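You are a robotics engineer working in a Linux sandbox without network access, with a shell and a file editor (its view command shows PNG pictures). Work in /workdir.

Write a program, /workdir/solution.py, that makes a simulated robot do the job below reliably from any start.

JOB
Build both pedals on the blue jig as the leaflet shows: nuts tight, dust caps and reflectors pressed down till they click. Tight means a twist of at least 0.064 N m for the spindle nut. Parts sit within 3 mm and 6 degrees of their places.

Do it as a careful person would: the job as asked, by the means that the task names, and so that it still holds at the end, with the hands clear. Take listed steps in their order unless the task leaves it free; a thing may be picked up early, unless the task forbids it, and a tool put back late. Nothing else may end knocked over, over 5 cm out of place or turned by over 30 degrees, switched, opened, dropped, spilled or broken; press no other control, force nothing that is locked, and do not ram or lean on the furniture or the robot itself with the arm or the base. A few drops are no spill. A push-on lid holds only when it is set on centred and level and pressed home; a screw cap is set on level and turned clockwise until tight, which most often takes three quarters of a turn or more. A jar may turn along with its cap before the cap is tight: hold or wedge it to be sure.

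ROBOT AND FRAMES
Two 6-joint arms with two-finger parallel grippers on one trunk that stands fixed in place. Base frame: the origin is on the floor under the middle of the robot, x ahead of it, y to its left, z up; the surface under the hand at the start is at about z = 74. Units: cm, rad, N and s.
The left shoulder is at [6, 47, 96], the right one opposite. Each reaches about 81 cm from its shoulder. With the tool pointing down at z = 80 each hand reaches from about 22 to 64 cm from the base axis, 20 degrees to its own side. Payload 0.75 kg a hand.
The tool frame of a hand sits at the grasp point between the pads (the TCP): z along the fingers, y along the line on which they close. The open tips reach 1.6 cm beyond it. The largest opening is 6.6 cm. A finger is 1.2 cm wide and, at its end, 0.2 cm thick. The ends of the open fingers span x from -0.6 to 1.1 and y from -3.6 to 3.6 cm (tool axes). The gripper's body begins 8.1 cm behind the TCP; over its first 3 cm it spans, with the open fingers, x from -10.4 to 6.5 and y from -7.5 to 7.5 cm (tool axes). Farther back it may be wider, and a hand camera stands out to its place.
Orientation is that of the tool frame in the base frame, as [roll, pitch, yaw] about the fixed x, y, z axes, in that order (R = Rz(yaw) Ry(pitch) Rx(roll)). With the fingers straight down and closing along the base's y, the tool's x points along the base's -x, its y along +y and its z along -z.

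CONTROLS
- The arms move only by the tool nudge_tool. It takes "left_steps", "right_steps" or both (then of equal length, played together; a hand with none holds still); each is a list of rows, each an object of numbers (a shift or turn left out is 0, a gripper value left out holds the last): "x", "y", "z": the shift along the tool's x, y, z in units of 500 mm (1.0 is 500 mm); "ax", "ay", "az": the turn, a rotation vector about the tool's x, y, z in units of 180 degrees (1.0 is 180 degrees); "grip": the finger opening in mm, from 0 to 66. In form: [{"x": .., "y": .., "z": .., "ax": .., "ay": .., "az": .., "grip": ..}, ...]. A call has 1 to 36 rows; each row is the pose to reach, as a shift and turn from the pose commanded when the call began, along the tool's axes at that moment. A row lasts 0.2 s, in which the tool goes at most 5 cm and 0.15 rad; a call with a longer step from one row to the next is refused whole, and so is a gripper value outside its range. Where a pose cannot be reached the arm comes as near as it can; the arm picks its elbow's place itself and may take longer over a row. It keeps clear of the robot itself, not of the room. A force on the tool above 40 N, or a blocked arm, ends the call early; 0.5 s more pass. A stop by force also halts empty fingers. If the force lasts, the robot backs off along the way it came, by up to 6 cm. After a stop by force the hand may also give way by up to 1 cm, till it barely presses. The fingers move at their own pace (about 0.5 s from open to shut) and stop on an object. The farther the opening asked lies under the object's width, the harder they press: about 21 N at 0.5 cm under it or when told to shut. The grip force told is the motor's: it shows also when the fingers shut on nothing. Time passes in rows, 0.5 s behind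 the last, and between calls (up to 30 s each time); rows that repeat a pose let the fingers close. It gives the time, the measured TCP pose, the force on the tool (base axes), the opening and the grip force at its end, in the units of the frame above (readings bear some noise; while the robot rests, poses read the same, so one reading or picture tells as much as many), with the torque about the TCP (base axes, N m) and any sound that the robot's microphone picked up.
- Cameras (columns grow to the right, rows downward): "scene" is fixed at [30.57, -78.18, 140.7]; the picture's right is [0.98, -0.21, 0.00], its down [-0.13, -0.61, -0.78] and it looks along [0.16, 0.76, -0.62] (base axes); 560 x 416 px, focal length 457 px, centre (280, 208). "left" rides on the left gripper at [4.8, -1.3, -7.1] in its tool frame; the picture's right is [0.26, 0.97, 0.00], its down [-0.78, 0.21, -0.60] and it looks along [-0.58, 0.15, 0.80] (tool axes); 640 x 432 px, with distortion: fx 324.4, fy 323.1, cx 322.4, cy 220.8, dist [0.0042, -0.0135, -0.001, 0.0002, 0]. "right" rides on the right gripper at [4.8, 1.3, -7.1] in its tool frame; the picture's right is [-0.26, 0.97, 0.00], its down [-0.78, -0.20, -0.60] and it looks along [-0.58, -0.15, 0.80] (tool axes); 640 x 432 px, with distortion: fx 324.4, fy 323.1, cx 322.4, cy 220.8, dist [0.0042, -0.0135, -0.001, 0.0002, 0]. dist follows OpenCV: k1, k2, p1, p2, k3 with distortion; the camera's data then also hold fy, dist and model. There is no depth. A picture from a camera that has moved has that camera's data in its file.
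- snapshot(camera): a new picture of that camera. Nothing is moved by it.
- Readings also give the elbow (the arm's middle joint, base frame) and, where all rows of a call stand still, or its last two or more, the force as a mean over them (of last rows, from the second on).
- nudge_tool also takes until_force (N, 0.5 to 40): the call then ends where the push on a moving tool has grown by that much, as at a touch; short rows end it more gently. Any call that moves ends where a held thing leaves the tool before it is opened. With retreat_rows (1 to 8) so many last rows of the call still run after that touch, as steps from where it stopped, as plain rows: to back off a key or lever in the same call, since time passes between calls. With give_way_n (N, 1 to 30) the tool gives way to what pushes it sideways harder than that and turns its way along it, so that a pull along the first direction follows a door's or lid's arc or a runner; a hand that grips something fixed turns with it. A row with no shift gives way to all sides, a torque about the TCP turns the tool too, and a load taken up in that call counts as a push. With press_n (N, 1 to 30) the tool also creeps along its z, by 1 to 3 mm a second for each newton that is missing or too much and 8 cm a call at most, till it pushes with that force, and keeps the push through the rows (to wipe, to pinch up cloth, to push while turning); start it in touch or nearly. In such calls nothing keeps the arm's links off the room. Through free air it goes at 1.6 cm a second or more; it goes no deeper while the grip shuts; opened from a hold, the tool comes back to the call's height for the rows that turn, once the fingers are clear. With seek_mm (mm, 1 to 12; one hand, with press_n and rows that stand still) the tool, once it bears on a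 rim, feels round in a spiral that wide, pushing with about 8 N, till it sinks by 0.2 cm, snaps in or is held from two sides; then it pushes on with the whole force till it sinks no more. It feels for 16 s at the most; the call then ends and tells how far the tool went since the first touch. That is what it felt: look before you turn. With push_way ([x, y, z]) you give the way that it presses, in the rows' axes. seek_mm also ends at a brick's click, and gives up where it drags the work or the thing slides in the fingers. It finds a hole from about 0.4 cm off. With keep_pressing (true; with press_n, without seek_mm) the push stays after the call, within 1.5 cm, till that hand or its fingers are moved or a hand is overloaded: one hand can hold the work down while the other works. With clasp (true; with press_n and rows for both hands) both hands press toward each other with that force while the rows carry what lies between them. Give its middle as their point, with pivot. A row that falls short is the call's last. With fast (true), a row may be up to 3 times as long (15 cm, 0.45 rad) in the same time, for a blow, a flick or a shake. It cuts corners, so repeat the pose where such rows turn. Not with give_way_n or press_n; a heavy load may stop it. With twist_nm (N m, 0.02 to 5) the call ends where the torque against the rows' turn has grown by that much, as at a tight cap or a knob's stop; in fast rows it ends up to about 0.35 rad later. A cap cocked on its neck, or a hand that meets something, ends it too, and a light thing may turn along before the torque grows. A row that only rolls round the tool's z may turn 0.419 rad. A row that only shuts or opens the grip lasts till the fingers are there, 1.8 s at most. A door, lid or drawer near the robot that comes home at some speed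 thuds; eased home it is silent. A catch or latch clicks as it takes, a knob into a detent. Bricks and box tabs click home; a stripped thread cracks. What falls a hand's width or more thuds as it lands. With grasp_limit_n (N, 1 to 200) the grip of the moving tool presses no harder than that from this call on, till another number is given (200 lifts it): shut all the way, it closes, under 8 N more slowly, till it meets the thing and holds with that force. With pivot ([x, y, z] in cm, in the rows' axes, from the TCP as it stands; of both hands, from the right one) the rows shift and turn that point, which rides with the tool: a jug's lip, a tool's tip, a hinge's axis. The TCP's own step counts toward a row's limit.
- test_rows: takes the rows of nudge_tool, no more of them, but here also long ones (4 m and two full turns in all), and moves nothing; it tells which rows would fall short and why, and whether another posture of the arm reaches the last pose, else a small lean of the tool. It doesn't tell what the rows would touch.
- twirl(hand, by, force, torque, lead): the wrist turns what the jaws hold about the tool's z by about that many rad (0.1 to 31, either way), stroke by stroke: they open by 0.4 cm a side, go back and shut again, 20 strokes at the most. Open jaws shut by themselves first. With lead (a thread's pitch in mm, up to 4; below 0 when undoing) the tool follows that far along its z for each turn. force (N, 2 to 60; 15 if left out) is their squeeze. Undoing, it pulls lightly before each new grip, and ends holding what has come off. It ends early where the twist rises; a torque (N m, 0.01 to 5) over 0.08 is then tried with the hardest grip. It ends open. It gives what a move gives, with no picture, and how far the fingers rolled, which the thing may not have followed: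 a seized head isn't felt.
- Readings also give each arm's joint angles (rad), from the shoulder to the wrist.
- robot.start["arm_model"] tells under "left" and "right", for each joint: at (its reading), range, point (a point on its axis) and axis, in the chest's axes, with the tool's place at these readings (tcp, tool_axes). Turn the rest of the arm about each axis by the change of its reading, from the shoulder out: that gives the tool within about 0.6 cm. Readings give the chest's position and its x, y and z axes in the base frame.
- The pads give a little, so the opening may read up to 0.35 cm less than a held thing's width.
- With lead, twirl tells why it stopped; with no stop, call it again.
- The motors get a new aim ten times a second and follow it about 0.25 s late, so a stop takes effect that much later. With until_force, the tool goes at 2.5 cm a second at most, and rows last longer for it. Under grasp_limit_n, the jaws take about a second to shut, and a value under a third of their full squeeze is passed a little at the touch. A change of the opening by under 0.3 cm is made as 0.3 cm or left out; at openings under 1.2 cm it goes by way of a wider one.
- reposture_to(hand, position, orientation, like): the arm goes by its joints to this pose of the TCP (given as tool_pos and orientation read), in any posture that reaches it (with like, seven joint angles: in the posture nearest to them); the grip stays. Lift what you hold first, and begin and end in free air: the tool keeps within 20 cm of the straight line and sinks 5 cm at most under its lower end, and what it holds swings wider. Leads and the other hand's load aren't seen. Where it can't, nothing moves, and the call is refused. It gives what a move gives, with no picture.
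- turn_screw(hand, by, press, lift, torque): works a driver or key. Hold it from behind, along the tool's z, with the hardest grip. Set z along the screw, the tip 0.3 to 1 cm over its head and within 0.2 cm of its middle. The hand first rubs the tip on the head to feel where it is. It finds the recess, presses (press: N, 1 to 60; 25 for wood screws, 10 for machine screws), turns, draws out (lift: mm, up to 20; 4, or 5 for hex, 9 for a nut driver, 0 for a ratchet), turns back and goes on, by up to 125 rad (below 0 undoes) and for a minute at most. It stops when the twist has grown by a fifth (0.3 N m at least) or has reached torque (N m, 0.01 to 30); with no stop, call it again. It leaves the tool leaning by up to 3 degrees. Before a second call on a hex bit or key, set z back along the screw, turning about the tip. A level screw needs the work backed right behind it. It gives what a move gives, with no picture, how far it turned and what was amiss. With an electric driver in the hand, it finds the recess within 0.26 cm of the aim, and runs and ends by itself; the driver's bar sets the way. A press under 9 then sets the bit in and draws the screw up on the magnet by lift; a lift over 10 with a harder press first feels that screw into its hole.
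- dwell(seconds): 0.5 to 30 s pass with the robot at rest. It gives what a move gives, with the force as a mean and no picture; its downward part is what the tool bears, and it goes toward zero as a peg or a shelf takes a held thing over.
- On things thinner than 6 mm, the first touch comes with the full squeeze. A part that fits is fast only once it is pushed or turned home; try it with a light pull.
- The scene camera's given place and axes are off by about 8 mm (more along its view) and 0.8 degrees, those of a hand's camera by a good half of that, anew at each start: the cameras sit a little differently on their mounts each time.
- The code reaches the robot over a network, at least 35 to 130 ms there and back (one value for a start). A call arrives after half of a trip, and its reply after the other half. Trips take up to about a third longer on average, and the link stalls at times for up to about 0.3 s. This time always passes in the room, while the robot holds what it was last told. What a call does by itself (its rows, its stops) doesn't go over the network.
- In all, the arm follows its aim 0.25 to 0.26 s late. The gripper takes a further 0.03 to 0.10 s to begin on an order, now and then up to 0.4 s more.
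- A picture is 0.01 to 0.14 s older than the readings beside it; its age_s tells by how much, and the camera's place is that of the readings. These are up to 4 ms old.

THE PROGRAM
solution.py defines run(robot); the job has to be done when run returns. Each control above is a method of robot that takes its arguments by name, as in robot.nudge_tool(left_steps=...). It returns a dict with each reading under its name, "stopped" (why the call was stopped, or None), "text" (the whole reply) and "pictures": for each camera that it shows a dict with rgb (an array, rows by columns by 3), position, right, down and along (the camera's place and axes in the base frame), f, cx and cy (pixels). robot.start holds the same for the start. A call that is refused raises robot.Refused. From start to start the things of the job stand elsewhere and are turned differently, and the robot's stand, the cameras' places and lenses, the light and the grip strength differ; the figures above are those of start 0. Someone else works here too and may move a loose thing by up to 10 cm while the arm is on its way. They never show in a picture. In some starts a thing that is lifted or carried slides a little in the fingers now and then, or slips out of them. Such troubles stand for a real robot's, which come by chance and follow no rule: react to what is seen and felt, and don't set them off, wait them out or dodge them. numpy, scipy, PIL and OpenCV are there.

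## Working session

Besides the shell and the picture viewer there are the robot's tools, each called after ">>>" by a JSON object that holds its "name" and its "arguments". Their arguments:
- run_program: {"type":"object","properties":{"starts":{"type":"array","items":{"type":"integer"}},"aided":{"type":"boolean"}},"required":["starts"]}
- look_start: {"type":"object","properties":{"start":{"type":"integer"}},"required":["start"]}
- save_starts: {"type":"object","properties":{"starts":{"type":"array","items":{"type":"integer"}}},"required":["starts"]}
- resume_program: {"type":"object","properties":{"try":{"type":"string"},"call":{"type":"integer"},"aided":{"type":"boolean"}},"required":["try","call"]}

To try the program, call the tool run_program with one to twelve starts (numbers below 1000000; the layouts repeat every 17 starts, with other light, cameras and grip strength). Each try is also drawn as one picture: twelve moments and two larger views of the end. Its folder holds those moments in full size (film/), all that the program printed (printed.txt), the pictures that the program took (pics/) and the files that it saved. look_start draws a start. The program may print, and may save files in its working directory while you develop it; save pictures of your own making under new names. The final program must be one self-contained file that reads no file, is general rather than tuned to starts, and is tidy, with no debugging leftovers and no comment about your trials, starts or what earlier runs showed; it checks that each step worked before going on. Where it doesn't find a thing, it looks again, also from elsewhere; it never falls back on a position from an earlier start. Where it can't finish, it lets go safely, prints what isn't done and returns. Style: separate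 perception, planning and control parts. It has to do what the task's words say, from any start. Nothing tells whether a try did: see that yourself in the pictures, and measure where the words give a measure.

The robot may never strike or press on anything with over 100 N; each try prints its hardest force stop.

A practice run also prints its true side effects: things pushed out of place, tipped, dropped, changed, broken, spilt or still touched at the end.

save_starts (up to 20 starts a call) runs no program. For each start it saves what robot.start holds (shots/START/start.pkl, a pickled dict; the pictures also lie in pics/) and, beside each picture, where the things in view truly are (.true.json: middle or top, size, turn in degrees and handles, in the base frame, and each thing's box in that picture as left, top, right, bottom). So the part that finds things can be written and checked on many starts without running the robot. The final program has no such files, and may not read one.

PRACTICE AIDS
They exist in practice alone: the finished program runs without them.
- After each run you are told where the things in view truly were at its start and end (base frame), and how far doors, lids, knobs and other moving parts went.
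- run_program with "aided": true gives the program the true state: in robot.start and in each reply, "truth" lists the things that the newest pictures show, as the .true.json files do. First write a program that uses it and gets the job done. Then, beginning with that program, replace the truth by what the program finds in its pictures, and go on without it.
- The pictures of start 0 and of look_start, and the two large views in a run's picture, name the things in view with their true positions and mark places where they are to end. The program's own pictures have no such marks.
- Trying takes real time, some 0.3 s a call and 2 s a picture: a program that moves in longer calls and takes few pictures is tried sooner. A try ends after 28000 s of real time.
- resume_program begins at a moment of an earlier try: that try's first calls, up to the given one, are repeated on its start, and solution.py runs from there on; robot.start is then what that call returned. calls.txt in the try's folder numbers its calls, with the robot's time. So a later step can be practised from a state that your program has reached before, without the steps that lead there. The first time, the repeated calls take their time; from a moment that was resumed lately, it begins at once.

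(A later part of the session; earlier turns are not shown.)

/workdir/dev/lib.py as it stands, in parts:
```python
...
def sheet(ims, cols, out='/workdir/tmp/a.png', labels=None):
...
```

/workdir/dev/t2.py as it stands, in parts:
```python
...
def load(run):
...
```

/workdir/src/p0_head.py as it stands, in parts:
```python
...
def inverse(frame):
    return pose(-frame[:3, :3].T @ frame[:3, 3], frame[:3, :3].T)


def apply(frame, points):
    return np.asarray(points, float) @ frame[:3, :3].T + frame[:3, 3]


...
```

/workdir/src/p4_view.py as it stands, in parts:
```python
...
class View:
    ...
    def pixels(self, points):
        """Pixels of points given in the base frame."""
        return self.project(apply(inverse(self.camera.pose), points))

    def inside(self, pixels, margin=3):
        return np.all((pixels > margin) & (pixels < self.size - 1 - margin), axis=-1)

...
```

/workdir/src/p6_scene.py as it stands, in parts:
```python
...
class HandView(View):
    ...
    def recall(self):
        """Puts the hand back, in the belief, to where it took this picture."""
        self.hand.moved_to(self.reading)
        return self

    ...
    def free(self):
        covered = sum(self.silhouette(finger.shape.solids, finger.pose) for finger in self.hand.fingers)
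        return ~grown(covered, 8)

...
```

```bash
cd /workdir; cat dev/e0.py dev/e5.py dev/e4.py dev/e6.py dev/e7.py
```

```text
def tool_axes(azimuth, tilt, roll=math.pi): return rz(azimuth) @ ry(math.pi - tilt) @ rz(roll)
def tray_pose(truth, s):
    names = {'dust seal': (0, -8.7), 'inner bearing': (0, -2.9), 'outer bearing': (0, 2.9), 'spindle washer': (0, 8.7), 'pedal spindle': (15.2, -8.7)}
    A, B = [], []
    for t in truth:
        if t['name'] in names and t['centre'][1] * s > 0: A.append(np.array(names[t['name']]) * [1, s]); B.append(t['centre'][:2])
    A, B = np.array(A), np.array(B); a, b = A - A.mean(0), B - B.mean(0)
    R = rz(math.atan2(np.sum(a[:, 0] * b[:, 1] - a[:, 1] * b[:, 0]), np.sum(a * b)))
    return pose(np.r_[B.mean(0) - R[:2, :2] @ A.mean(0), 75.4], R)
class W:
    def __init__(s, robot):
        s.robot = robot; b = s.belief = Belief(); truth = robot.start['truth']
        s.h = Hand(b, 'left', robot.start); s.a = Arm(robot, s.h); s.h2 = Hand(b, 'right', robot.start); s.a2 = Arm(robot, s.h2)
        s.jig = Thing(b, 'jig', jig_shape(), None, pose([54, 1, TABLE]), spread([.5, .5, .01], [.01, .01, .5]))
        s.tray = Thing(b, 'tray', tray_shape(1), None, tray_pose(truth, 1), spread([.5, .5, .01], [.01, .01, 2]))
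        s.p = {}
        for n, at in TRAY_PLACES.items():
            R = rz({'nut': 30, 'reflector 1': 90, 'reflector 2': 90}.get(n, 0) * DEG)
            s.p[n] = Thing(b, n, SHAPES[n.strip(' 12')], s.tray, pose(at, R), spread([.06, .06, .02], [.5, .5, 2]))
        s.p['body'] = Thing(b, 'body', SHAPES['body'], None, pose([50.5, 46.3, TABLE], rz(-74 * DEG)), spread([.5, .5, .01], [.1, .1, 3]))
        s.p['cap'] = Thing(b, 'cap', SHAPES['cap'], None, pose([40.9, 16.4, TABLE]), spread([.5, .5, .01], [.1, .1, 3]))
    def look(s, *groups, h=None, tag=''):
        h = h or s.h; pic = s.robot.snapshot(camera=h.name)['pictures'][h.name]
        h.moved_to(camera_pose(pic) @ inverse(h.mount)); things = [s.jig, s.tray, *s.p.values(), *h.fingers]
        v = View(pic, h.camera, things); sup = [v.fit(h.fingers)] + [v.fit(g) for g in groups]
        draw(v, '%03d' % s.robot.count, things); print('   #%d look %s' % (s.robot.count, tag), np.array(sup))
        return v
    def truth(s, name):
        pic = s.robot.snapshot(camera='scene')
        for t in pic.get('truth', []):
            if name in t['name'] and t['centre'][1] > -3: print('   truth', t['name'], t['centre'], t['yaw'], t['tilt'], t['foot_top_z'])
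    def az(s, p, d=20): return math.atan2(p[1] - s.h.shoulder[1], p[0] - s.h.shoulder[0]) + d * DEG * s.h.side
    def settle(s, target, point, tol=.06, tolz=.12, n=6):
        for k in range(n + 1):
            T = target(); e = apply(T, point) - apply(s.h.tool.pose, point)
            if (np.hypot(*e[:2]) < tol and abs(e[2]) < tolz) or k == n: break
            s.a.edge(point, .7 * e[:2], -.7 * e[2] if abs(e[2]) > tolz else 0)
        print('   #%d settled in %d' % (s.robot.count, k), e * 10)
    def lower(s, part, frame, at, floor, press=1.1, n=14, wig=.15):
        for k in range(n):
            loc = part.seen_from(frame)[0][:3, 3] - at; point = part.local[:3, 3]; e = -frame.pose[:3, :3] @ loc; pr = s.a.pressing(point)
            print('   #%d lower' % s.robot.count, loc * 10, 'press %.1f' % (pr * 10), s.h.force)
            if loc[2] < floor: return True
            s.a.edge(point, .7 * e[:2], np.clip(press - pr, 0, .3), wig if pr > press - .15 else 0)
    def pick(s, part, at, G, axes, opening, groups, force=None, up=4):
        h, a = s.h, s.a
        def target(dz=0): return pose(apply(part.pose, at) - axes @ G + [0, 0, dz], axes)
        s.go(target(up + 3), grip=opening); s.look(*groups)
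        a.move(target(up / 2 + .5)); s.look(*groups)
        a.move(target(.5), step=1); a.move(target(), step=.5); s.settle(target, G, .08, .08); s.look(*groups); s.settle(target, G, .08, .08)
        a.grip(0, 2, **({'grasp_limit_n': force} if force else {})); print('   gap', h.gap, h.squeeze)
        part.loosen(spread([.05, .1, .03], 1.5), rz(math.atan2(axes[1, 2], axes[0, 2]))); part.attach(h.tool)
        loc, J = part.seen_from(h.tool); pt = loc[:3, :3] @ at
        s.belief.observe(J[1] - (skew(pt) @ J[3:])[1], -apply(loc, at)[1], .02)
        s.look([part]); print('   in hand', apply(part.local, at), part.doubt(h.tool))
    def go(s, T, z=96, grip=None):
        h, a = s.h, s.a
        if h.tool.position[2] < z - 1: a.move(shifted(h.tool.pose, [0, 0, z - h.tool.position[2]]))
        up = shifted(T, [0, 0, max(0, z - T[2, 3])]); assert h.reaches(up) and h.reaches(T), (h.joints_for(up), h.joints_for(T))
        a.follow(a.arc(h.joints_for(up)), grip=grip)
        if up[2, 3] > T[2, 3]: a.move(T)
    def upright(s, part, at, yaw):
        return s.carry(part, pose(at, rz(yaw)))
    def carry(s, part, goal, dz=0):
        """tool pose that puts the part at goal"""
        return shifted(goal @ inverse(inverse(s.h.tool.pose) @ part.pose), [0, 0, dz])
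def stages(robot, todo, resume=None):
    robot = Recorder(robot)
    try:
        w = restore(resume, robot) if resume else W(robot)
        robot.log[0][1]['cmd0'] = dict(left=w.a.command, right=w.a2.command)
        for f in todo: print('--', f.__name__); f(w); checkpoint(f.__name__, robot, w)
    finally: robot.save()
def apex(d, t, roll=math.pi): return np.array([-.17 + d * math.sin(t), 0, 1.6 - d * math.cos(t)]) if roll else np.array([.82 - d * math.sin(t), 0, 1.6 - d * math.cos(t)])
def press(w, point, newtons):
    h, a = w.h, w.a; q0 = h.joints
    for f in newtons:
        q = h.joints; J = a.kinematics.jacobian(q, point)
        ok = a._send([q + a._band(q, np.sign(-J[2])) - J[2] * f / 100 / a.STIFFNESS] * 2, None, {})
        print('   press', f, 'F', h.force, a.reply['left_torque'], 'at', apply(h.tool.pose, point), 'gap', h.gap, [(k, a.reply[k]) for k in a.reply if not k.startswith(('left', 'right', 'chest', 'clock', 'text', 'stopped', 'pictures', 'truth'))])
        if not ok or any('sound' in k or 'hear' in k for k in a.reply): break
def cap(w):
    h, a, part, sp, body = w.h, w.a, w.p['cap'], w.p['spindle'], w.p['body']; t = 33 * DEG; G = apex(.7, t)
    w.p['nut'].reset(sp, pose([0, 0, 11.7], rz(13 * DEG)), spread(.03, [.5, .5, 20])); body.loosen(spread(0, [0, 0, 8]))
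    a.move(shifted(h.tool.pose, [0, 0, 3]), grip=4); w.look([w.jig, sp, body])
    w.pick(part, np.array([0, 0, 1.3]), G, tool_axes(w.az(part.position, 20), t), 4.2, [[part]], 200, up=3)
    a.move(shifted(h.tool.pose, [0, 0, 2.5]), step=.6); w.look([part]); w.truth('cap'); print(part.pose[:3, 2:].T)
    R = tool_axes(w.az(sp.position, 20), t); c = lambda: apply(part.local, [0, 0, 0])
    tgt = lambda z: pose(apply(sp.pose, [0, 0, z]) - R @ c(), R)
    w.go(shifted(tgt(15), [2, 0, 0]), z=93); see(w, part); a.move(tgt(13.3), step=.5); see(w, part); w.settle(lambda: tgt(13), c(), .08, .3); w.truth('cap')
    for z in (12.4, 12, 11.6, 11.2, 10.8, 10.5):
        a.move(tgt(z), step=.3, free=False); print(z, part.seen_from(sp)[0][:3, 3], h.force); w.truth('cap')
        if h.force[2] > 4: break
    see(w, part)
def cap_on(w):
    h, a, part, sp, body = w.h, w.a, w.p['cap'], w.p['spindle'], w.p['body']
    for f in (5, 10, 15, 20, 25, 30, 35): press(w, apply(part.local, [0, 0, 1.3]), [f]); w.truth('cap')
    see(w, part); press(w, apply(part.local, [0, 0, 1.3]), [0]); a.grip(4); a.move(shifted(h.tool.pose, [0, 0, 3])); w.truth('cap'); part.reset(sp, pose([0, 0, 11]), spread([.05, .05, .3], 2)); see(w, part)
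def run(robot): stages(robot, [cap, cap_on], '/workdir/runs/027_start7/ck_nut_tight.pkl')
def press(w, point, anchor, most=36, step=4, name=None):
    h, a = w.h, w.a; q = h.joints; J = a.kinematics.jacobian(q, point); base = q + a._band(q, np.sign(-J[2])); side = np.zeros(2); heard = False
    cols = J[:2] * [1, 0, 0.15, 0.4, 1, 0]; sw = (cols.T @ np.linalg.inv(cols @ cols.T + np.eye(2))) * np.array([1, 0, 0.15, 0.4, 1, 0])[:, None]
    f = 0
    for k in range(16):
        e = (anchor - apply(h.tool.pose, point))[:2]; side += .7 * e
        if np.hypot(*e) < .25: f += min(step, most - h.force[2])
        ok = a._send([base - J[2] * f / 100 / a.STIFFNESS + sw @ side], None, {}); heard = 'heard' in a.reply
        print('   press %.0f' % f, 'F', h.force, 'off', (apply(h.tool.pose, point) - anchor) * 10, 'gap', h.gap, a.reply.get('heard'))
        if name: w.truth(name)
        if not ok or heard or h.force[2] > most - 1: break
    a.follow([q], free=False); return heard
def cap_on(w):
    h, a, part, sp, body = w.h, w.a, w.p['cap'], w.p['spindle'], w.p['body']; pt = apply(part.local, [0, 0, 1.3])
    press(w, pt, np.r_[apply(w.jig.pose, [0, SOCKET_Y, 0])[:2], apply(h.tool.pose, pt)[2]])
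    a.grip(4); a.move(shifted(h.tool.pose, [0, 0, 3])); w.truth('cap'); part.reset(sp, pose([0, 0, 11.1]), spread([.05, .05, .3], 2)); see(w, part)
def reflector(w, name='reflector 1', end=1):
    h, a, part, sp, body = w.h, w.a, w.p[name], w.p['spindle'], w.p['body']; t = 42 * DEG; G = apex(.6, t, 0)
    yaw = math.atan2(*w.tray.pose[1::-1, 0])
    w.pick(part, np.array([0, 0, 5.7]), G, tool_axes(yaw, t, 0), 2.4, [[w.tray, w.p['reflector 1'], w.p['reflector 2']] if w.p['reflector 1'].parent is w.tray else [w.tray, part]], 200, up=2)
    a.move(shifted(h.tool.pose, [0, 0, 2.5]), step=.6); w.look([part]); w.truth('reflector'); print(part.pose[:3, 2:].T)
    w.end = end * np.sign(body.pose[1, 0])
    w.go(rtgt(w, part, 1.5), z=95); rsee(w, part); a.move(rtgt(w, part, .5), step=.5); rsee(w, part)
def rtgt(w, part, z, bias=0):
    body = w.p['body']; goal = body.pose @ pose([w.end * CHANNEL_X, 0, FRAME_TOP + z]); yaw = math.atan2(goal[1, 0], goal[0, 0]); now = math.atan2(*part.pose[1::-1, 0])
    return w.carry(part, pose(goal[:3, 3] + bias, rz(now + wrap(yaw - now, math.pi))))
def rsee(w, part):
    sp, body = w.p['spindle'], w.p['body']; sp.loosen(spread(0, [.5, .5, 0])); part.loosen(spread(.01, .5)); body.loosen(spread(0.01, [.1, .1, 2]))
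    w.look([part], [w.jig, body, w.p['cap']]); loc = part.seen_from(body)[0]; rel = loc[:3, 3] - [w.end * CHANNEL_X, 0, FRAME_TOP]
    print('     rel mm', rel * 10, part.doubt(body)[:3] * 10, 'tilt', loc[:2, 2] / DEG, 'body', math.atan2(*body.pose[1::-1, 0]) / DEG, 'F', w.h.force); return rel
def reflector_in(w, name='reflector 1'):
    h, a, part, sp, body = w.h, w.a, w.p[name], w.p['spindle'], w.p['body']; bias = np.zeros(3)
    for k in range(10):
        a.move(rtgt(w, part, .4, bias), step=.6, rest=0)
        for deep in (.6, .9):
            a.move(rtgt(w, part, -deep, bias), step=.3, free=False, rest=0)
            if h.force[2] > 3.5: break
        rel = rsee(w, part)
        if rel[2] < -.45: break
        bias[:2] -= (.7 if k == 0 else .4) * (body.pose[:3, :3] @ rel)[:2]
    for z in (-2, -3, -4, -4.8):
        a.move(rtgt(w, part, z), step=.3, free=False); rsee(w, part)
    w.truth('reflector'); a.grip(2); w.truth('reflector'); part.reset(body, pose([w.end * CHANNEL_X, 0, 2.3]), spread([.05, .05, .4], 1)); a.move(shifted(h.tool.pose, [0, 0, 1.5])); rsee(w, part); w.truth('reflector')
def run(robot): stages(robot, [cap_on, reflector, reflector_in], '/workdir/runs/028_start7/ck_cap.pkl')
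def tap(w, top, name, t=42 * DEG):
    h, a = w.h, w.a; pt = apex(0, t, 0); R = h.tool.pose[:3, :3]; tgt = lambda z: pose(top() + [0, 0, z] - R @ pt, R)
    a.move(shifted(h.tool.pose, [0, 0, max(0, top()[2] + 1.2 - apply(h.tool.pose, pt)[2])]), grip=0); a.move(tgt(1)); a.move(tgt(.3), step=.4); w.settle(lambda: tgt(.3), pt, .08, .2); rsee(w, w.p['reflector 1'])
    a.move(tgt(-.3), step=.3, free=False); print(h.force, apply(h.tool.pose, pt) - top())
    press(w, pt, np.r_[top()[:2], apply(h.tool.pose, pt)[2]], step=3, name=name); a.move(tgt(1.5)); w.truth(name); rsee(w, w.p['reflector 1'])
def taps(w):
    w.truth = lambda n: [print('   truth', t['name'], t['centre'], t['yaw'], t['tilt'], t['foot_top_z']) for t in w.robot.snapshot(camera='scene')['truth'] if n in t['name'] and 6 < t['centre'][1] < 15]
    tap(w, lambda: apply(w.p['reflector 1'].pose, [0, 0, 6.2]), 'reflector')
    tap(w, lambda: apply(w.p['cap'].pose, [0, 0, 2]), 'cap'); del w.truth
def run(robot): stages(robot, [taps], '/workdir/runs/029_start7/ck_reflector_in.pkl')
def press(w, point, anchor, most=37, step=4, name=None):
    h, a = w.h, w.a; q = h.joints; J = a.kinematics.jacobian(q, point); side = np.zeros(2); heard = False
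    way = apply(w.jig.pose, [0, SOCKET_Y, 1.2]) - anchor; way = unit(way * [.8, .8, 1]); tau = way @ J[:3]; base = q + a._band(q, np.sign(tau))
    cols = J[:2] * [1, 0, 0.15, 0.4, 1, 0]; sw = (cols.T @ np.linalg.inv(cols @ cols.T + np.eye(2))) * np.array([1, 0, 0.15, 0.4, 1, 0])[:, None]
    f = 0; K = np.array([100.0, 260.0, 285.0, 77.0, 120.0, 10.0])
    for k in range(16):
        e = (anchor - apply(h.tool.pose, point))[:2]; side += .6 * e
        if np.hypot(*e) < .45: f += min(step, most - np.linalg.norm(h.force))
        ok = a._send([base + tau * f / 100 / K + sw @ side], None, {}); heard = 'heard' in a.reply
        print('   press %.0f' % f, 'F', h.force, 'off', (apply(h.tool.pose, point) - anchor) * 10, 'side', side, 'waist', (a.commanded - h.joints)[0] * 1e3, J[:3, 0] @ h.force / 100, a.reply.get('heard'))
        if name: w.truth(name)
        if not ok or heard or np.linalg.norm(h.force) > most - 1: break
    a.follow([q], free=False); return heard
def taps(w):
    w.truth = lambda n: [print('   truth', t['name'], t['centre'], t['yaw'], t['tilt'], t['foot_top_z']) for t in w.robot.snapshot(camera='scene')['truth'] if n in t['name'] and 6 < t['centre'][1] < 15]
    tap(w, lambda: apply(w.p['reflector 1'].pose, [0, 0, 6.2]), 'reflector'); del w.truth
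def run(robot): stages(robot, [taps], '/workdir/runs/030_start7/ck_taps.pkl')
def stroke(w, c, by, down=0, step=6, **kw):
    h, a = w.h, w.a; T0 = h.tool.pose; n = max(1, round(abs(by) / step))
    path = [h.joints_for(shifted(pose(c, rz(by * DEG * k / n)) @ pose(-c) @ T0, [0, 0, -down])) for k in range(1, n + 1)]
    assert all(h.kinematics.allows(q) for q in path), path[-1]
    a.follow(path, free=False, **kw); r = a.reply
    print('   stroke', by, 'F', h.force, 'T', r['left_torque'], 'Tz tool %.3f' % (np.array(r['left_torque']) @ h.tool.pose[:3, 2]), 'lag', (a.commanded - h.joints) * 1e3, 'gap', h.gap)
def nut_on(w):
    h, a, part, sp, body = w.h, w.a, w.p['nut'], w.p['spindle'], w.p['body']
    w.p['outer bearing'].reset(sp, pose([0, 0, 10.98]), spread(.02, .5))
    part.loosen(spread(.1, 1)); see(w, part)
    tip = apply(sp.local, [0, 0, 12.6]); R = h.tool.pose[:3, :3]; c = lambda: apply(part.local, [0, 0, 0]); bias = np.zeros(3)
    for k in range(10):
        tgt = lambda z: pose(apply(w.jig.pose, tip) + bias + [0, 0, z] - R @ c(), R)
        a.move(tgt(.35), step=.6, rest=0)
        for deep in (.6, .85, 1.1):
            a.move(tgt(-deep), step=.3, free=False, rest=0); print('   dip', part.position - apply(w.jig.pose, tip), h.force)
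            if h.force[2] > 3.5: break
        rel = see(w, part); w.truth('nut')
        if np.hypot(*rel[:2]) < .07: break
        bias[:2] -= (.7 if k == 0 else .4) * rel[:2]
    a.move(tgt(-.2), free=False); a.grip(2.4); w.truth('nut'); part.attach(sp); see(w, part)
def nut_turn(w):
    h, a, part, sp, body = w.h, w.a, w.p['nut'], w.p['spindle'], w.p['body']; G = np.array([.3, 0, 1.2])
    for k in range(14):
        c = apply(w.jig.pose, [0, SOCKET_Y, 0]); z = [t for t in w.robot.snapshot(camera='left')['truth'] if 'nut' in t['name'] and t['centre'][1] > 0][0]; print(k, z['centre'], z['yaw'], z['foot_top_z'])
        R = tool_axes(w.az(c, 58), 38 * DEG); T = pose([c[0], c[1], z['centre'][2] + .05] - R @ G, R)
        if k == 0: a.move(shifted(h.tool.pose, [0, 0, .5]))
        a.move(T, step=2); w.settle(lambda: T, G, .12, .12, 3); a.grip(0, 1, grasp_limit_n=10); stroke(w, c, -48); a.grip(2.4)
def run(robot): stages(robot, [nut_on, nut_turn], '/workdir/runs/024_start7/ck_nut.pkl')
def nut_truth(w): 
    z = [t for t in w.robot.snapshot(camera='left')['truth'] if 'nut' in t['name'] and t['centre'][1] > 0][0]; return z
def one_stroke(w, z, force, by=-48, d=.2):
    h, a = w.h, w.a; t = 38 * DEG; G = np.array([-.17 + d * math.sin(t), 0, 1.6 - d * math.cos(t)]); c = apply(w.jig.pose, [0, SOCKET_Y, 0])
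    R = tool_axes(w.az(c, 58), t); T = pose([c[0], c[1], z] - R @ G, R)
    a.move(T, step=2); w.settle(lambda: T, G, .15, .12, 3); a.grip(0, 1, grasp_limit_n=force); stroke(w, c, by); a.grip(2.2)
def nut_down(w):
    for k in range(40):
        z = nut_truth(w); print(k, z['centre'], z['yaw'], z['foot_top_z'])
        if z['centre'][2] < 87.25: break
        one_stroke(w, z['centre'][2] + .05, 10)
def nut_tight(w):
    for k, f in enumerate([4] * 9 + [6, 6, 10, 10, 15, 15, 22, 22, 200, 200]):
        z = nut_truth(w); print(k, f, z['centre'], z['yaw'], z['foot_top_z']); w.truth('pedal spindle')
        one_stroke(w, z['centre'][2] + .08, f)
def run(robot): stages(robot, [nut_down, nut_tight], '/workdir/runs/026_start7/ck_nut_turn.pkl')
def aim(w, at, azimuth, elevation, dist, roll=0, h=None):
    """tool pose whose camera looks at a point"""
    h = h or w.h; R = tool_axes(azimuth, (90 - elevation - 35 if roll == 0 else 90 - elevation + 35) * DEG, roll); cam = R @ h.mount[:3, 2]
    return pose(at - dist * cam - R @ h.mount[:3, 3], R)
def side(w):
    h, a = w.h, w.a; at = np.array([54.5, 12.3, 83])
    a.move(shifted(h.tool.pose, [0, 6, 4]), grip=6.6)
    for az, el, d in ((-85, 25, 15), (-60, 20, 15), (-105, 25, 15)):
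        a.move(aim(w, at, az * DEG, el, d)); w.look([w.jig, w.p['body']])
    for az, el, d in ((-60, 20, 14), (40, 20, 14)):
        a.move(shifted(h.tool.pose, [0, 0, 4])); w.go(aim(w, w.p['reflector 2'].position + [0, 0, 4], az * DEG, el, d), z=92); w.look([w.tray, w.p['reflector 2']])
    w.go(aim(w, np.array([80, -6, 84]), -25 * DEG, 20, 26), z=97); w.look()
def run(robot): stages(robot, [side], '/workdir/runs/031_start7/ck_taps.pkl')
def taps2(w):
    tr = lambda n='reflector': [print('   truth', t['name'], t['centre'], t['yaw'], t['tilt'], t['foot_top_z']) for t in w.robot.snapshot(camera='left')['truth'] if (n in t['name'] or 'body' in t['name']) and 6 < t['centre'][1] < 15]
    h, a = w.h, w.a; t = 42 * DEG; part = w.p['reflector 1']; top = lambda: apply(part.pose, [0, 0, 6.2])
    pt = apex(0, t, 0); R = h.tool.pose[:3, :3]; tgt = lambda z: pose(top() + [0, 0, z] - R @ pt, R)
    a.move(shifted(h.tool.pose, [0, 0, max(0, top()[2] + 1.2 - apply(h.tool.pose, pt)[2])]), grip=0); a.move(tgt(1)); a.move(tgt(.5), step=.4); w.settle(lambda: tgt(.5), pt, .08, .3); tr()
    q = h.joints_for(tgt(0)); J = a.kinematics.jacobian(q, pt); K = np.array([60.0, 260.0, 285.0, 77.0, 120.0, 10.0])
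    anchor = top(); way = unit(apply(w.jig.pose, [0, SOCKET_Y, 1.2]) - anchor); tau = way @ J[:3]; base = q + a._band(q, np.sign(tau))
    for fs in ([0, 0, 2, 4, 6, 8, 10, 12, 12, 12, 12], [15, 18, 21, 24, 24, 24], [27, 30, 30], [34, 34], [45, 55, 55]):
        ok = a._send([base + tau * f / 100 / K for f in fs], None, {}); print(fs[-1], ok, h.force, (apply(h.tool.pose, pt) - anchor) * 10, a.reply.get('heard')); tr()
        if not ok: break
    a.move(tgt(1.5)); tr(); rsee(w, part)
    G = apex(0, t, 0); tg = lambda z: pose(top() + [0, 0, z] - R @ G, R)
    a.grip(1.6); a.move(tg(.2), step=.4); a.move(tg(-.25), step=.3); w.settle(lambda: tg(-.25), G, .1, .06); a.grip(0, 2, grasp_limit_n=200); print('gap', h.gap); tr()
    for z in (.3, .6, 1): a.move(tg(z), step=.2, free=False); print(z, h.force, h.gap); tr()
    a.move(tg(-.2), step=.2, free=False); a.grip(2); tr(); a.move(shifted(h.tool.pose, [0, 0, 6]), grip=6.6)
    for at, az, el, d in (([78, -4, 82], -30, 20, 24), ([78, -4, 82], -35, 20, 28), ([78, -4, 82], -35, 20, 32)):
        T = aim(w, np.array(at, float), az * DEG, el, d)
        if h.reaches(T): w.go(T, z=97); w.look(); break
def run(robot): stages(robot, [taps2], '/workdir/runs/029_start7/ck_reflector_in.pkl')
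```

```bash
cd /workdir; (python dev/t2.py 034 0 1 2 3 > tmp/t2a.txt 2>&1 &) ; OMP_NUM_THREADS=1 python dev/t2.py 034 4 6 7 8 > tmp/t2b.txt 2>&1; sleep 5; cat tmp/t2a.txt tmp/t2b.txt
```

```text
4 True jig [54.135  1.044] -0.0 leaf [79.059 -8.168] 10 10
   spindle free [57.8 22.7 81.7] err [0.22 0.14 0.02] tilt 0 0 yaw -15 -105.0
   body free [67.7  4.1 78.4] err [ 0.11 -0.01 -0.02] tilt 0 0 yaw 121 121.0
   cap free [ 38.2 -36.4  75. ] err [ 0.06  0.1  -0.02] tilt 180 0 yaw -180 81.0
   spindle free [ 64.1 -19.2  81.7] err [0.1  0.01 0.02] tilt 0 0 yaw -11 -101.0
   body free [ 64.3 -34.1  79.8] err [ 0.13 -0.02 -0.01] tilt 0 0 yaw 47 47.0
   cap free [38.6 13.1 75. ] err [ 0.11  0.02 -0.01] tilt 0 0 yaw -3 104.0
6 True jig [53.489  0.89 ] 0.2 leaf [79.453 -0.476] 10 7
   spindle free [49.8 19.7 81.7] err [-0.52 -0.18  0.01] tilt 1 0 yaw -7 -97.0
   body free [ 56.4 -23.3  79.8] err [-0.4  -0.04 -0.01] tilt 0 0 yaw 32 32.0
   cap free [44.9  3.5 75.2] err [-0.5   0.01  0.2 ] tilt 91 0 yaw -68 -179.0
   spindle free [ 51.7 -17.5  81.7] err [-0.45 -0.18  0.01] tilt 0 0 yaw 18 -72.0
   body free [68.9 21.2 78.4] err [-0.53 -0.05 -0.  ] tilt 0 0 yaw 95 95.0
   cap free [ 51.1 -10.8  75.2] err [-0.38 -0.17 -0.16] tilt 90 156 yaw -52 53.0
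7 True jig [53.95   1.018] -0.3 leaf [74.647 -9.153] 9 8
   spindle free [63.9 16.9 81.7] err [0.05 0.05 0.01] tilt 1 0 yaw -7 -97.0
   body free [50.5 46.4 78.4] err [ 0.03  0.09 -0.  ] tilt 0 0 yaw 106 -74.0
   cap free [61.3  5.1 75.2] err [-0.14  0.02  0.19] tilt 91 0 yaw -158 -65.0
   spindle free [ 65.8 -14.4  81.7] err [-0.08 -0.08  0.01] tilt 0 0 yaw -1 -91.0
   body free [ 55.  -40.3  78.4] err [-0.29 -0.06 -0.01] tilt 0 0 yaw 56 56.0
   cap free [40.9 16.5 75. ] err [-0.04  0.12 -0.01] tilt 0 0 yaw 2 -35.0
8 True jig [53.493 -9.017] -0.5 leaf [ 77.813 -20.116] 10 9
   spindle free [50.1 10.7 81.7] err [-0.26  0.07  0.  ] tilt 0 0 yaw 0 -89.0
   body free [ 55.1 -53.3  78.4] err [-0.91  0.01 -0.01] tilt 0 0 yaw 165 166.0
   cap free [ 71.1 -22.2  75.2] err [ 25.73 -21.23   0.24] tilt 90 0 yaw 82 -67.0
   spindle free [ 54.8 -26.6  81.7] err [-0.64 -0.01 -0.  ] tilt 0 0 yaw -7 -96.0
   body free [46.  31.9 79.8] err [-0.04  0.12  0.01] tilt 0 0 yaw 173 174.0
   cap free [45.  -1.1 75.2] err [-0.41 -0.15  0.24] tilt 90 0 yaw -59 -67.0
```

```bash
cd /workdir; sleep 20; cat tmp/t2a.txt; nproc; python - <<'E'
import json,glob
for n in range(17):
    import pickle
    s=pickle.load(open(f'shots/{n}/start.pkl','rb'))
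    T={}
    for f in glob.glob(f'shots/{n}/pics/*.true.json'):
        d=json.load(open(f)); d=d if isinstance(d,list) else d.get('things',d)
        for t in d:
            T[t['name'],round(t['centre'][0]),round(t['centre'][1])]=t
    print(n, ' | '.join(f"{t['name'].split()[-1]} {t['centre']} y{t['yaw']:.0f} t{t['tilt']}" for t in T.values() if t['name'].endswith(('body','cap'))))
print(list(T.values())[:3])
E
```

```text
2
0 body [55.4, 38.2, 79.8] y-166 t0 | body [43.6, -5.1, 78.4] y61 t0 | cap [45.2, 44.1, 75.0] y4 t0
1 body [38.6, 30.1, 78.4] y-2 t0 | body [38.2, -9.6, 78.4] y-80 t0 | cap [45.0, 5.4, 75.0] y13 t0
2 body [48.7, 10.3, 78.4] y106 t0 | body [39.5, -9.9, 78.4] y33 t0 | cap [65.6, 7.1, 75.0] y-22 t0
3 body [63.3, 0.9, 78.4] y-170 t0 | body [45.6, -48.9, 78.4] y145 t0 | cap [38.8, 36.1, 75.0] y31 t0
4 body [67.6, 4.1, 78.4] y121 t0 | body [64.2, -34.1, 79.8] y47 t0 | cap [38.5, 13.1, 75.0] y104 t0
5 body [66.8, 38.7, 79.8] y150 t0 | body [38.5, -42.7, 75.1] y-179 t91 | cap [40.3, 27.4, 75.0] y-63 t0
6 body [69.4, 21.3, 78.4] y95 t0 | body [56.8, -23.3, 79.8] y32 t0 | cap [45.4, 3.5, 75.0] y-179 t0
7 body [50.5, 46.3, 78.4] y-74 t0 | body [55.3, -40.2, 78.4] y56 t0 | cap [40.9, 16.4, 75.0] y-35 t0
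8 body [46.0, 31.8, 79.8] y174 t0 | body [56.0, -53.3, 78.4] y166 t0 | cap [45.4, -1.0, 75.0] y-67 t0
9 body [71.0, 23.5, 78.4] y-94 t0 | body [63.4, -8.4, 78.4] y-120 t0 | cap [50.4, 11.3, 75.4] y107 t20
10 body [49.5, 12.4, 76.8] y-176 t71 | body [67.6, -41.8, 79.8] y-131 t0 | cap [69.6, 30.8, 75.0] y-156 t0
11 body [40.2, 18.9, 78.4] y113 t0 | body [37.9, -25.2, 78.4] y59 t0 | cap [57.2, 48.7, 75.0] y86 t0
12 body [66.9, 9.4, 78.4] y59 t0 | body [43.5, -41.8, 78.4] y11 t0 | cap [48.5, 13.1, 75.0] y47 t0
13 body [63.4, 10.0, 78.4] y125 t0 | body [69.0, -3.7, 78.4] y126 t0 | cap [45.0, 7.7, 75.0] y85 t180
14 body [37.6, 21.6, 78.4] y-54 t0 | body [60.6, -6.0, 78.4] y-142 t0 | cap [38.9, 4.3, 75.0] y-10 t0
15 body [38.2, 32.7, 75.1] y116 t91 | body [69.8, -28.4, 78.4] y91 t0 | cap [63.4, 30.0, 76.4] y-9 t0
16 body [37.1, 48.6, 78.4] y-151 t0 | body [63.5, -39.7, 78.4] y35 t0 | cap [59.6, 44.4, 75.0] y101 t180
[{'name': 'pedal spindle', 'centre': [51.4, 19.1, 81.7], 'size': [2.1, 2.1, 12.6], 'yaw': -107.0, 'tilt': 0, 'foot_top_z': [75.4, 88.0], 'box': [186, 143, 230, 209]}, {'name': 'dust seal', 'centre': [36.8, 23.5, 76.4], 'size': [2.2, 2.1, 0.3], 'yaw': -107.0, 'tilt': 0, 'foot_top_z': [76.3, 76.6], 'box': [280, 1, 305, 30]}, {'name': 'inner bearing', 'centre': [38.4, 29.0, 76.5], 'size': [2.1, 2.0, 0.5], 'yaw': -107.0, 'tilt': 0, 'foot_top_z': [76.3, 76.8], 'box': [334, 44, 357, 69]}]
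```

```bash
cd /workdir; ps aux | grep t2.py | head; cat tmp/t2a.txt; cat > dev/t3.py <<'E'
import sys; sys.path.insert(0,'dev')
from t2 import *
ims=[];labs=[]
for n in sys.argv[1:]:
    sc,views,truth=load(f'034_start{n}')
    for t in truth:
        if t['name'].endswith('cap'):
            k=0
            for v in views:
                p=v.recall().pixels(np.array(t['centre'],float))
                if v.inside(p,35) and v.free[int(p[1]),int(p[0])] and k<3 and (apply(inverse(v.camera.pose),t['centre'])[2]>0):
                    x,y=p.astype(int); im=v.rgb[y-32:y+32,x-32:x+32]; ims.append(cv2.resize(((im/255.)**.6*255).astype(np.uint8),None,fx=3,fy=3,interpolation=cv2.INTER_CUBIC)); labs.append(f"{n} t{t['tilt']} {t['centre'][1]}"); k+=1
sheet(ims,8,labels=labs)
E
python dev/t3.py 0 2 4 5 6 7 8
```

```text
agent     5169  0.0  0.0   4320  2648 ?        S    02:59   0:00 grep t2.py
0 True jig [53.497  0.535] -0.2 leaf [72.369 -8.569] 22 16
   spindle free [50.4 17.4 81.7] err [-0.41 -0.45  0.  ] tilt 1 0 yaw -6 -96.0
   body free [55.1 37.7 79.8] err [-0.32 -0.47 -0.01] tilt 0 0 yaw 13 -166.0
   cap free [ 53.7 -42.4  75. ] err [-0.75 -0.47 -0.  ] tilt 0 0 yaw 2 -5.0
   spindle free [ 63.4 -16.8  81.7] err [-0.56 -0.56  0.01] tilt 0 0 yaw 2 -88.0
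   body free [43.1 -5.5 78.4] err [-0.51 -0.38 -0.02] tilt 0 0 yaw 62 61.0
   cap free [44.6 43.5 75.2] err [-0.61 -0.61  0.24] tilt 90 0 yaw -146 4.0
1 True jig [54.506  0.853] -0.1 leaf [ 78.897 -10.964] 22 19
   spindle free [68.7 23.2 81.7] err [ 0.59 -0.11  0.  ] tilt 1 0 yaw 15 -74.0
   body free [39.1 30.  78.4] err [ 0.53 -0.06  0.  ] tilt 0 0 yaw 178 -2.0
   cap free [64.1  2.7 75. ] err [ 0.43 -0.21 -0.05] tilt 180 0 yaw -179 -1.0
   spindle free [ 64.3 -22.1  81.7] err [ 0.47 -0.28  0.01] tilt 1 0 yaw -4 -93.0
   body free [38.6 -9.7 78.4] err [ 0.44 -0.13 -0.  ] tilt 0 0 yaw 100 -80.0
   cap free [45.5  5.3 75. ] err [ 0.45 -0.13 -0.  ] tilt 0 0 yaw 2 13.0
2 True jig [54.06   1.434] 0.3 leaf [ 77.39  -10.365] 10 10
   spindle free [60.5 20.2 81.7] err [-0.05  0.52  0.01] tilt 0 0 yaw 7 -83.0
   body free [48.6 10.6 78.4] err [-0.06  0.34  0.01] tilt 0 0 yaw 106 106.0
   cap free [41.6  4.8 75.2] err [-0.24  0.09  0.22] tilt 90 0 yaw 61 -5.0
   spindle free [ 62.5 -18.4  81.7] err [0.25 0.4  0.01] tilt 0 0 yaw 7 -84.0
   body free [39.6 -9.6 78.4] err [0.05 0.29 0.01] tilt 0 0 yaw 33 33.0
   cap free [65.6  7.7 75. ] err [ 0.03  0.57 -0.01] tilt 0 0 yaw 3 -22.0
3 True jig [53.817 -4.166] -0.0 leaf [76.413 -6.511] 6 9
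   spindle free [67.3 22.4 81.7] err [-0.14 -0.13  0.02] tilt 0 0 yaw 20 -70.0
   body free [63.2  0.7 78.4] err [-0.14 -0.17 -0.01] tilt 0 0 yaw 10 -170.0
   cap free [38.5 35.8 75. ] err [-0.32 -0.27 -0.03] tilt 180 0 yaw 177 31.0
   spindle free [ 58.7 -20.6  81.7] err [-0.13 -0.19  0.01] tilt 0 0 yaw 3 -87.0
   body free [ 45.4 -49.1  78.4] err [-0.19 -0.23  0.  ] tilt 0 0 yaw 145 145.0
   cap free [40.5 -7.  75.2] err [-0.29 -0.26  0.21] tilt 90 0 yaw 90 -48.0
```

View /workdir/tmp/a.png

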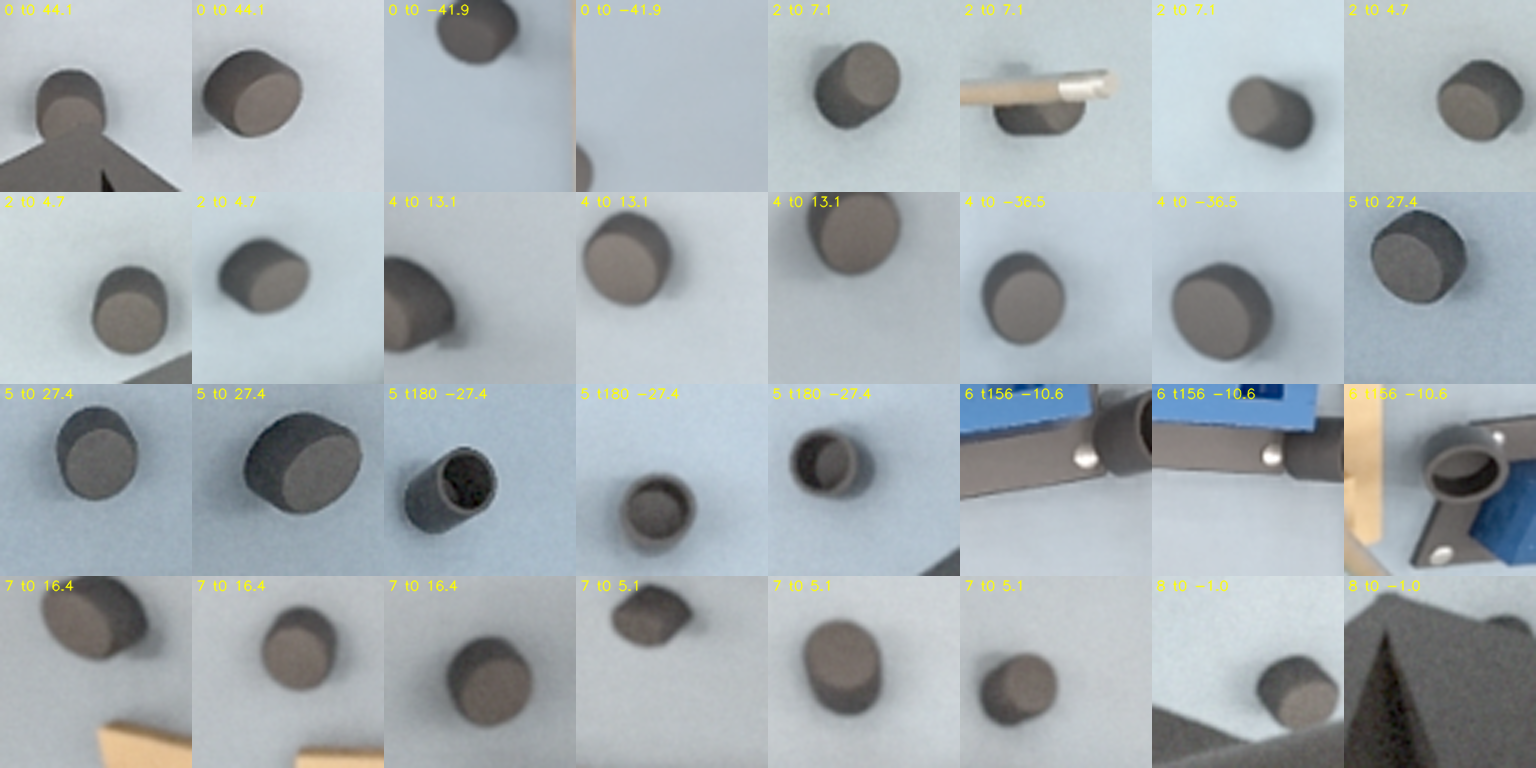

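```bash
cd /workdir; python - <<'E'
import pickle
s=pickle.load(open('shots/7/start.pkl','rb'))
m=s['arm_model']['left']
for k in m: print(k, m[k])
print(s['text'][:300])
E
ls runs/028_start7/v | head -40; ls runs/029_start7/v | head
```

```text
at [0.89169, 0.21415, 0.0, 1.28352, -0.00087, 1.66068, 0.88733]
range [[-3.05433, 3.05433], [-1.81514, 1.22173], [0.0, 0.0], [0.03491, 3.10669], [-3.05433, 3.05433], [-1.8326, 2.19911], [-3.05433, 3.05433]]
point [[6.0, 47.0, -4.8], [6.0, 47.0, 0.0], [6.0, 47.0, 0.0], [13.66, 37.51, 28.05], [26.19, 21.99, 29.51], [32.45, 14.23, 30.24], [32.35, 14.37, 19.77]]
axis [[0.0, 0.0, -1.0], [0.7781, 0.6281, 0.0], [0.0, 0.0, 0.0], [0.7781, 0.6281, 0.0], [-0.6264, 0.776, -0.073], [0.7781, 0.6282, 0.0008], [0.0099, -0.0135, 0.9999]]
slides [False, False, False, False, False, False, False]
tcp [32.26, 14.5, 10.27]
tool_axes [[-1.0, 0.0034, 0.0091], [0.0035, 0.9999, 0.0135], [-0.0091, 0.0135, -0.9999]]
clock: 0.0
left_tool_pos: [32.28, 14.5, 106.26]
left_orientation: [3.128, -0.009, 3.138]
left_ft_force: [-0.8, -0.2, -0.4]
left_torque: [-0.02, 0.02, 0.0]
left_finger_gap: 6.59
left_gripper_force: 0.0
left_joint angles: [0.892, 0.215, 0.0, 1.283, 0.0, 1.66, 0.887]
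left_elbow: [13.71, 37.5, 123.99]
r
745.jpg
749.jpg
751.jpg
760.jpg
768.jpg
770.jpg
775.jpg
777.jpg
787.jpg
804.jpg
809.jpg
801.jpg
806.jpg
808.jpg
814.jpg
819.jpg
821.jpg
826.jpg
828.jpg
832.jpg
834.jpg
```

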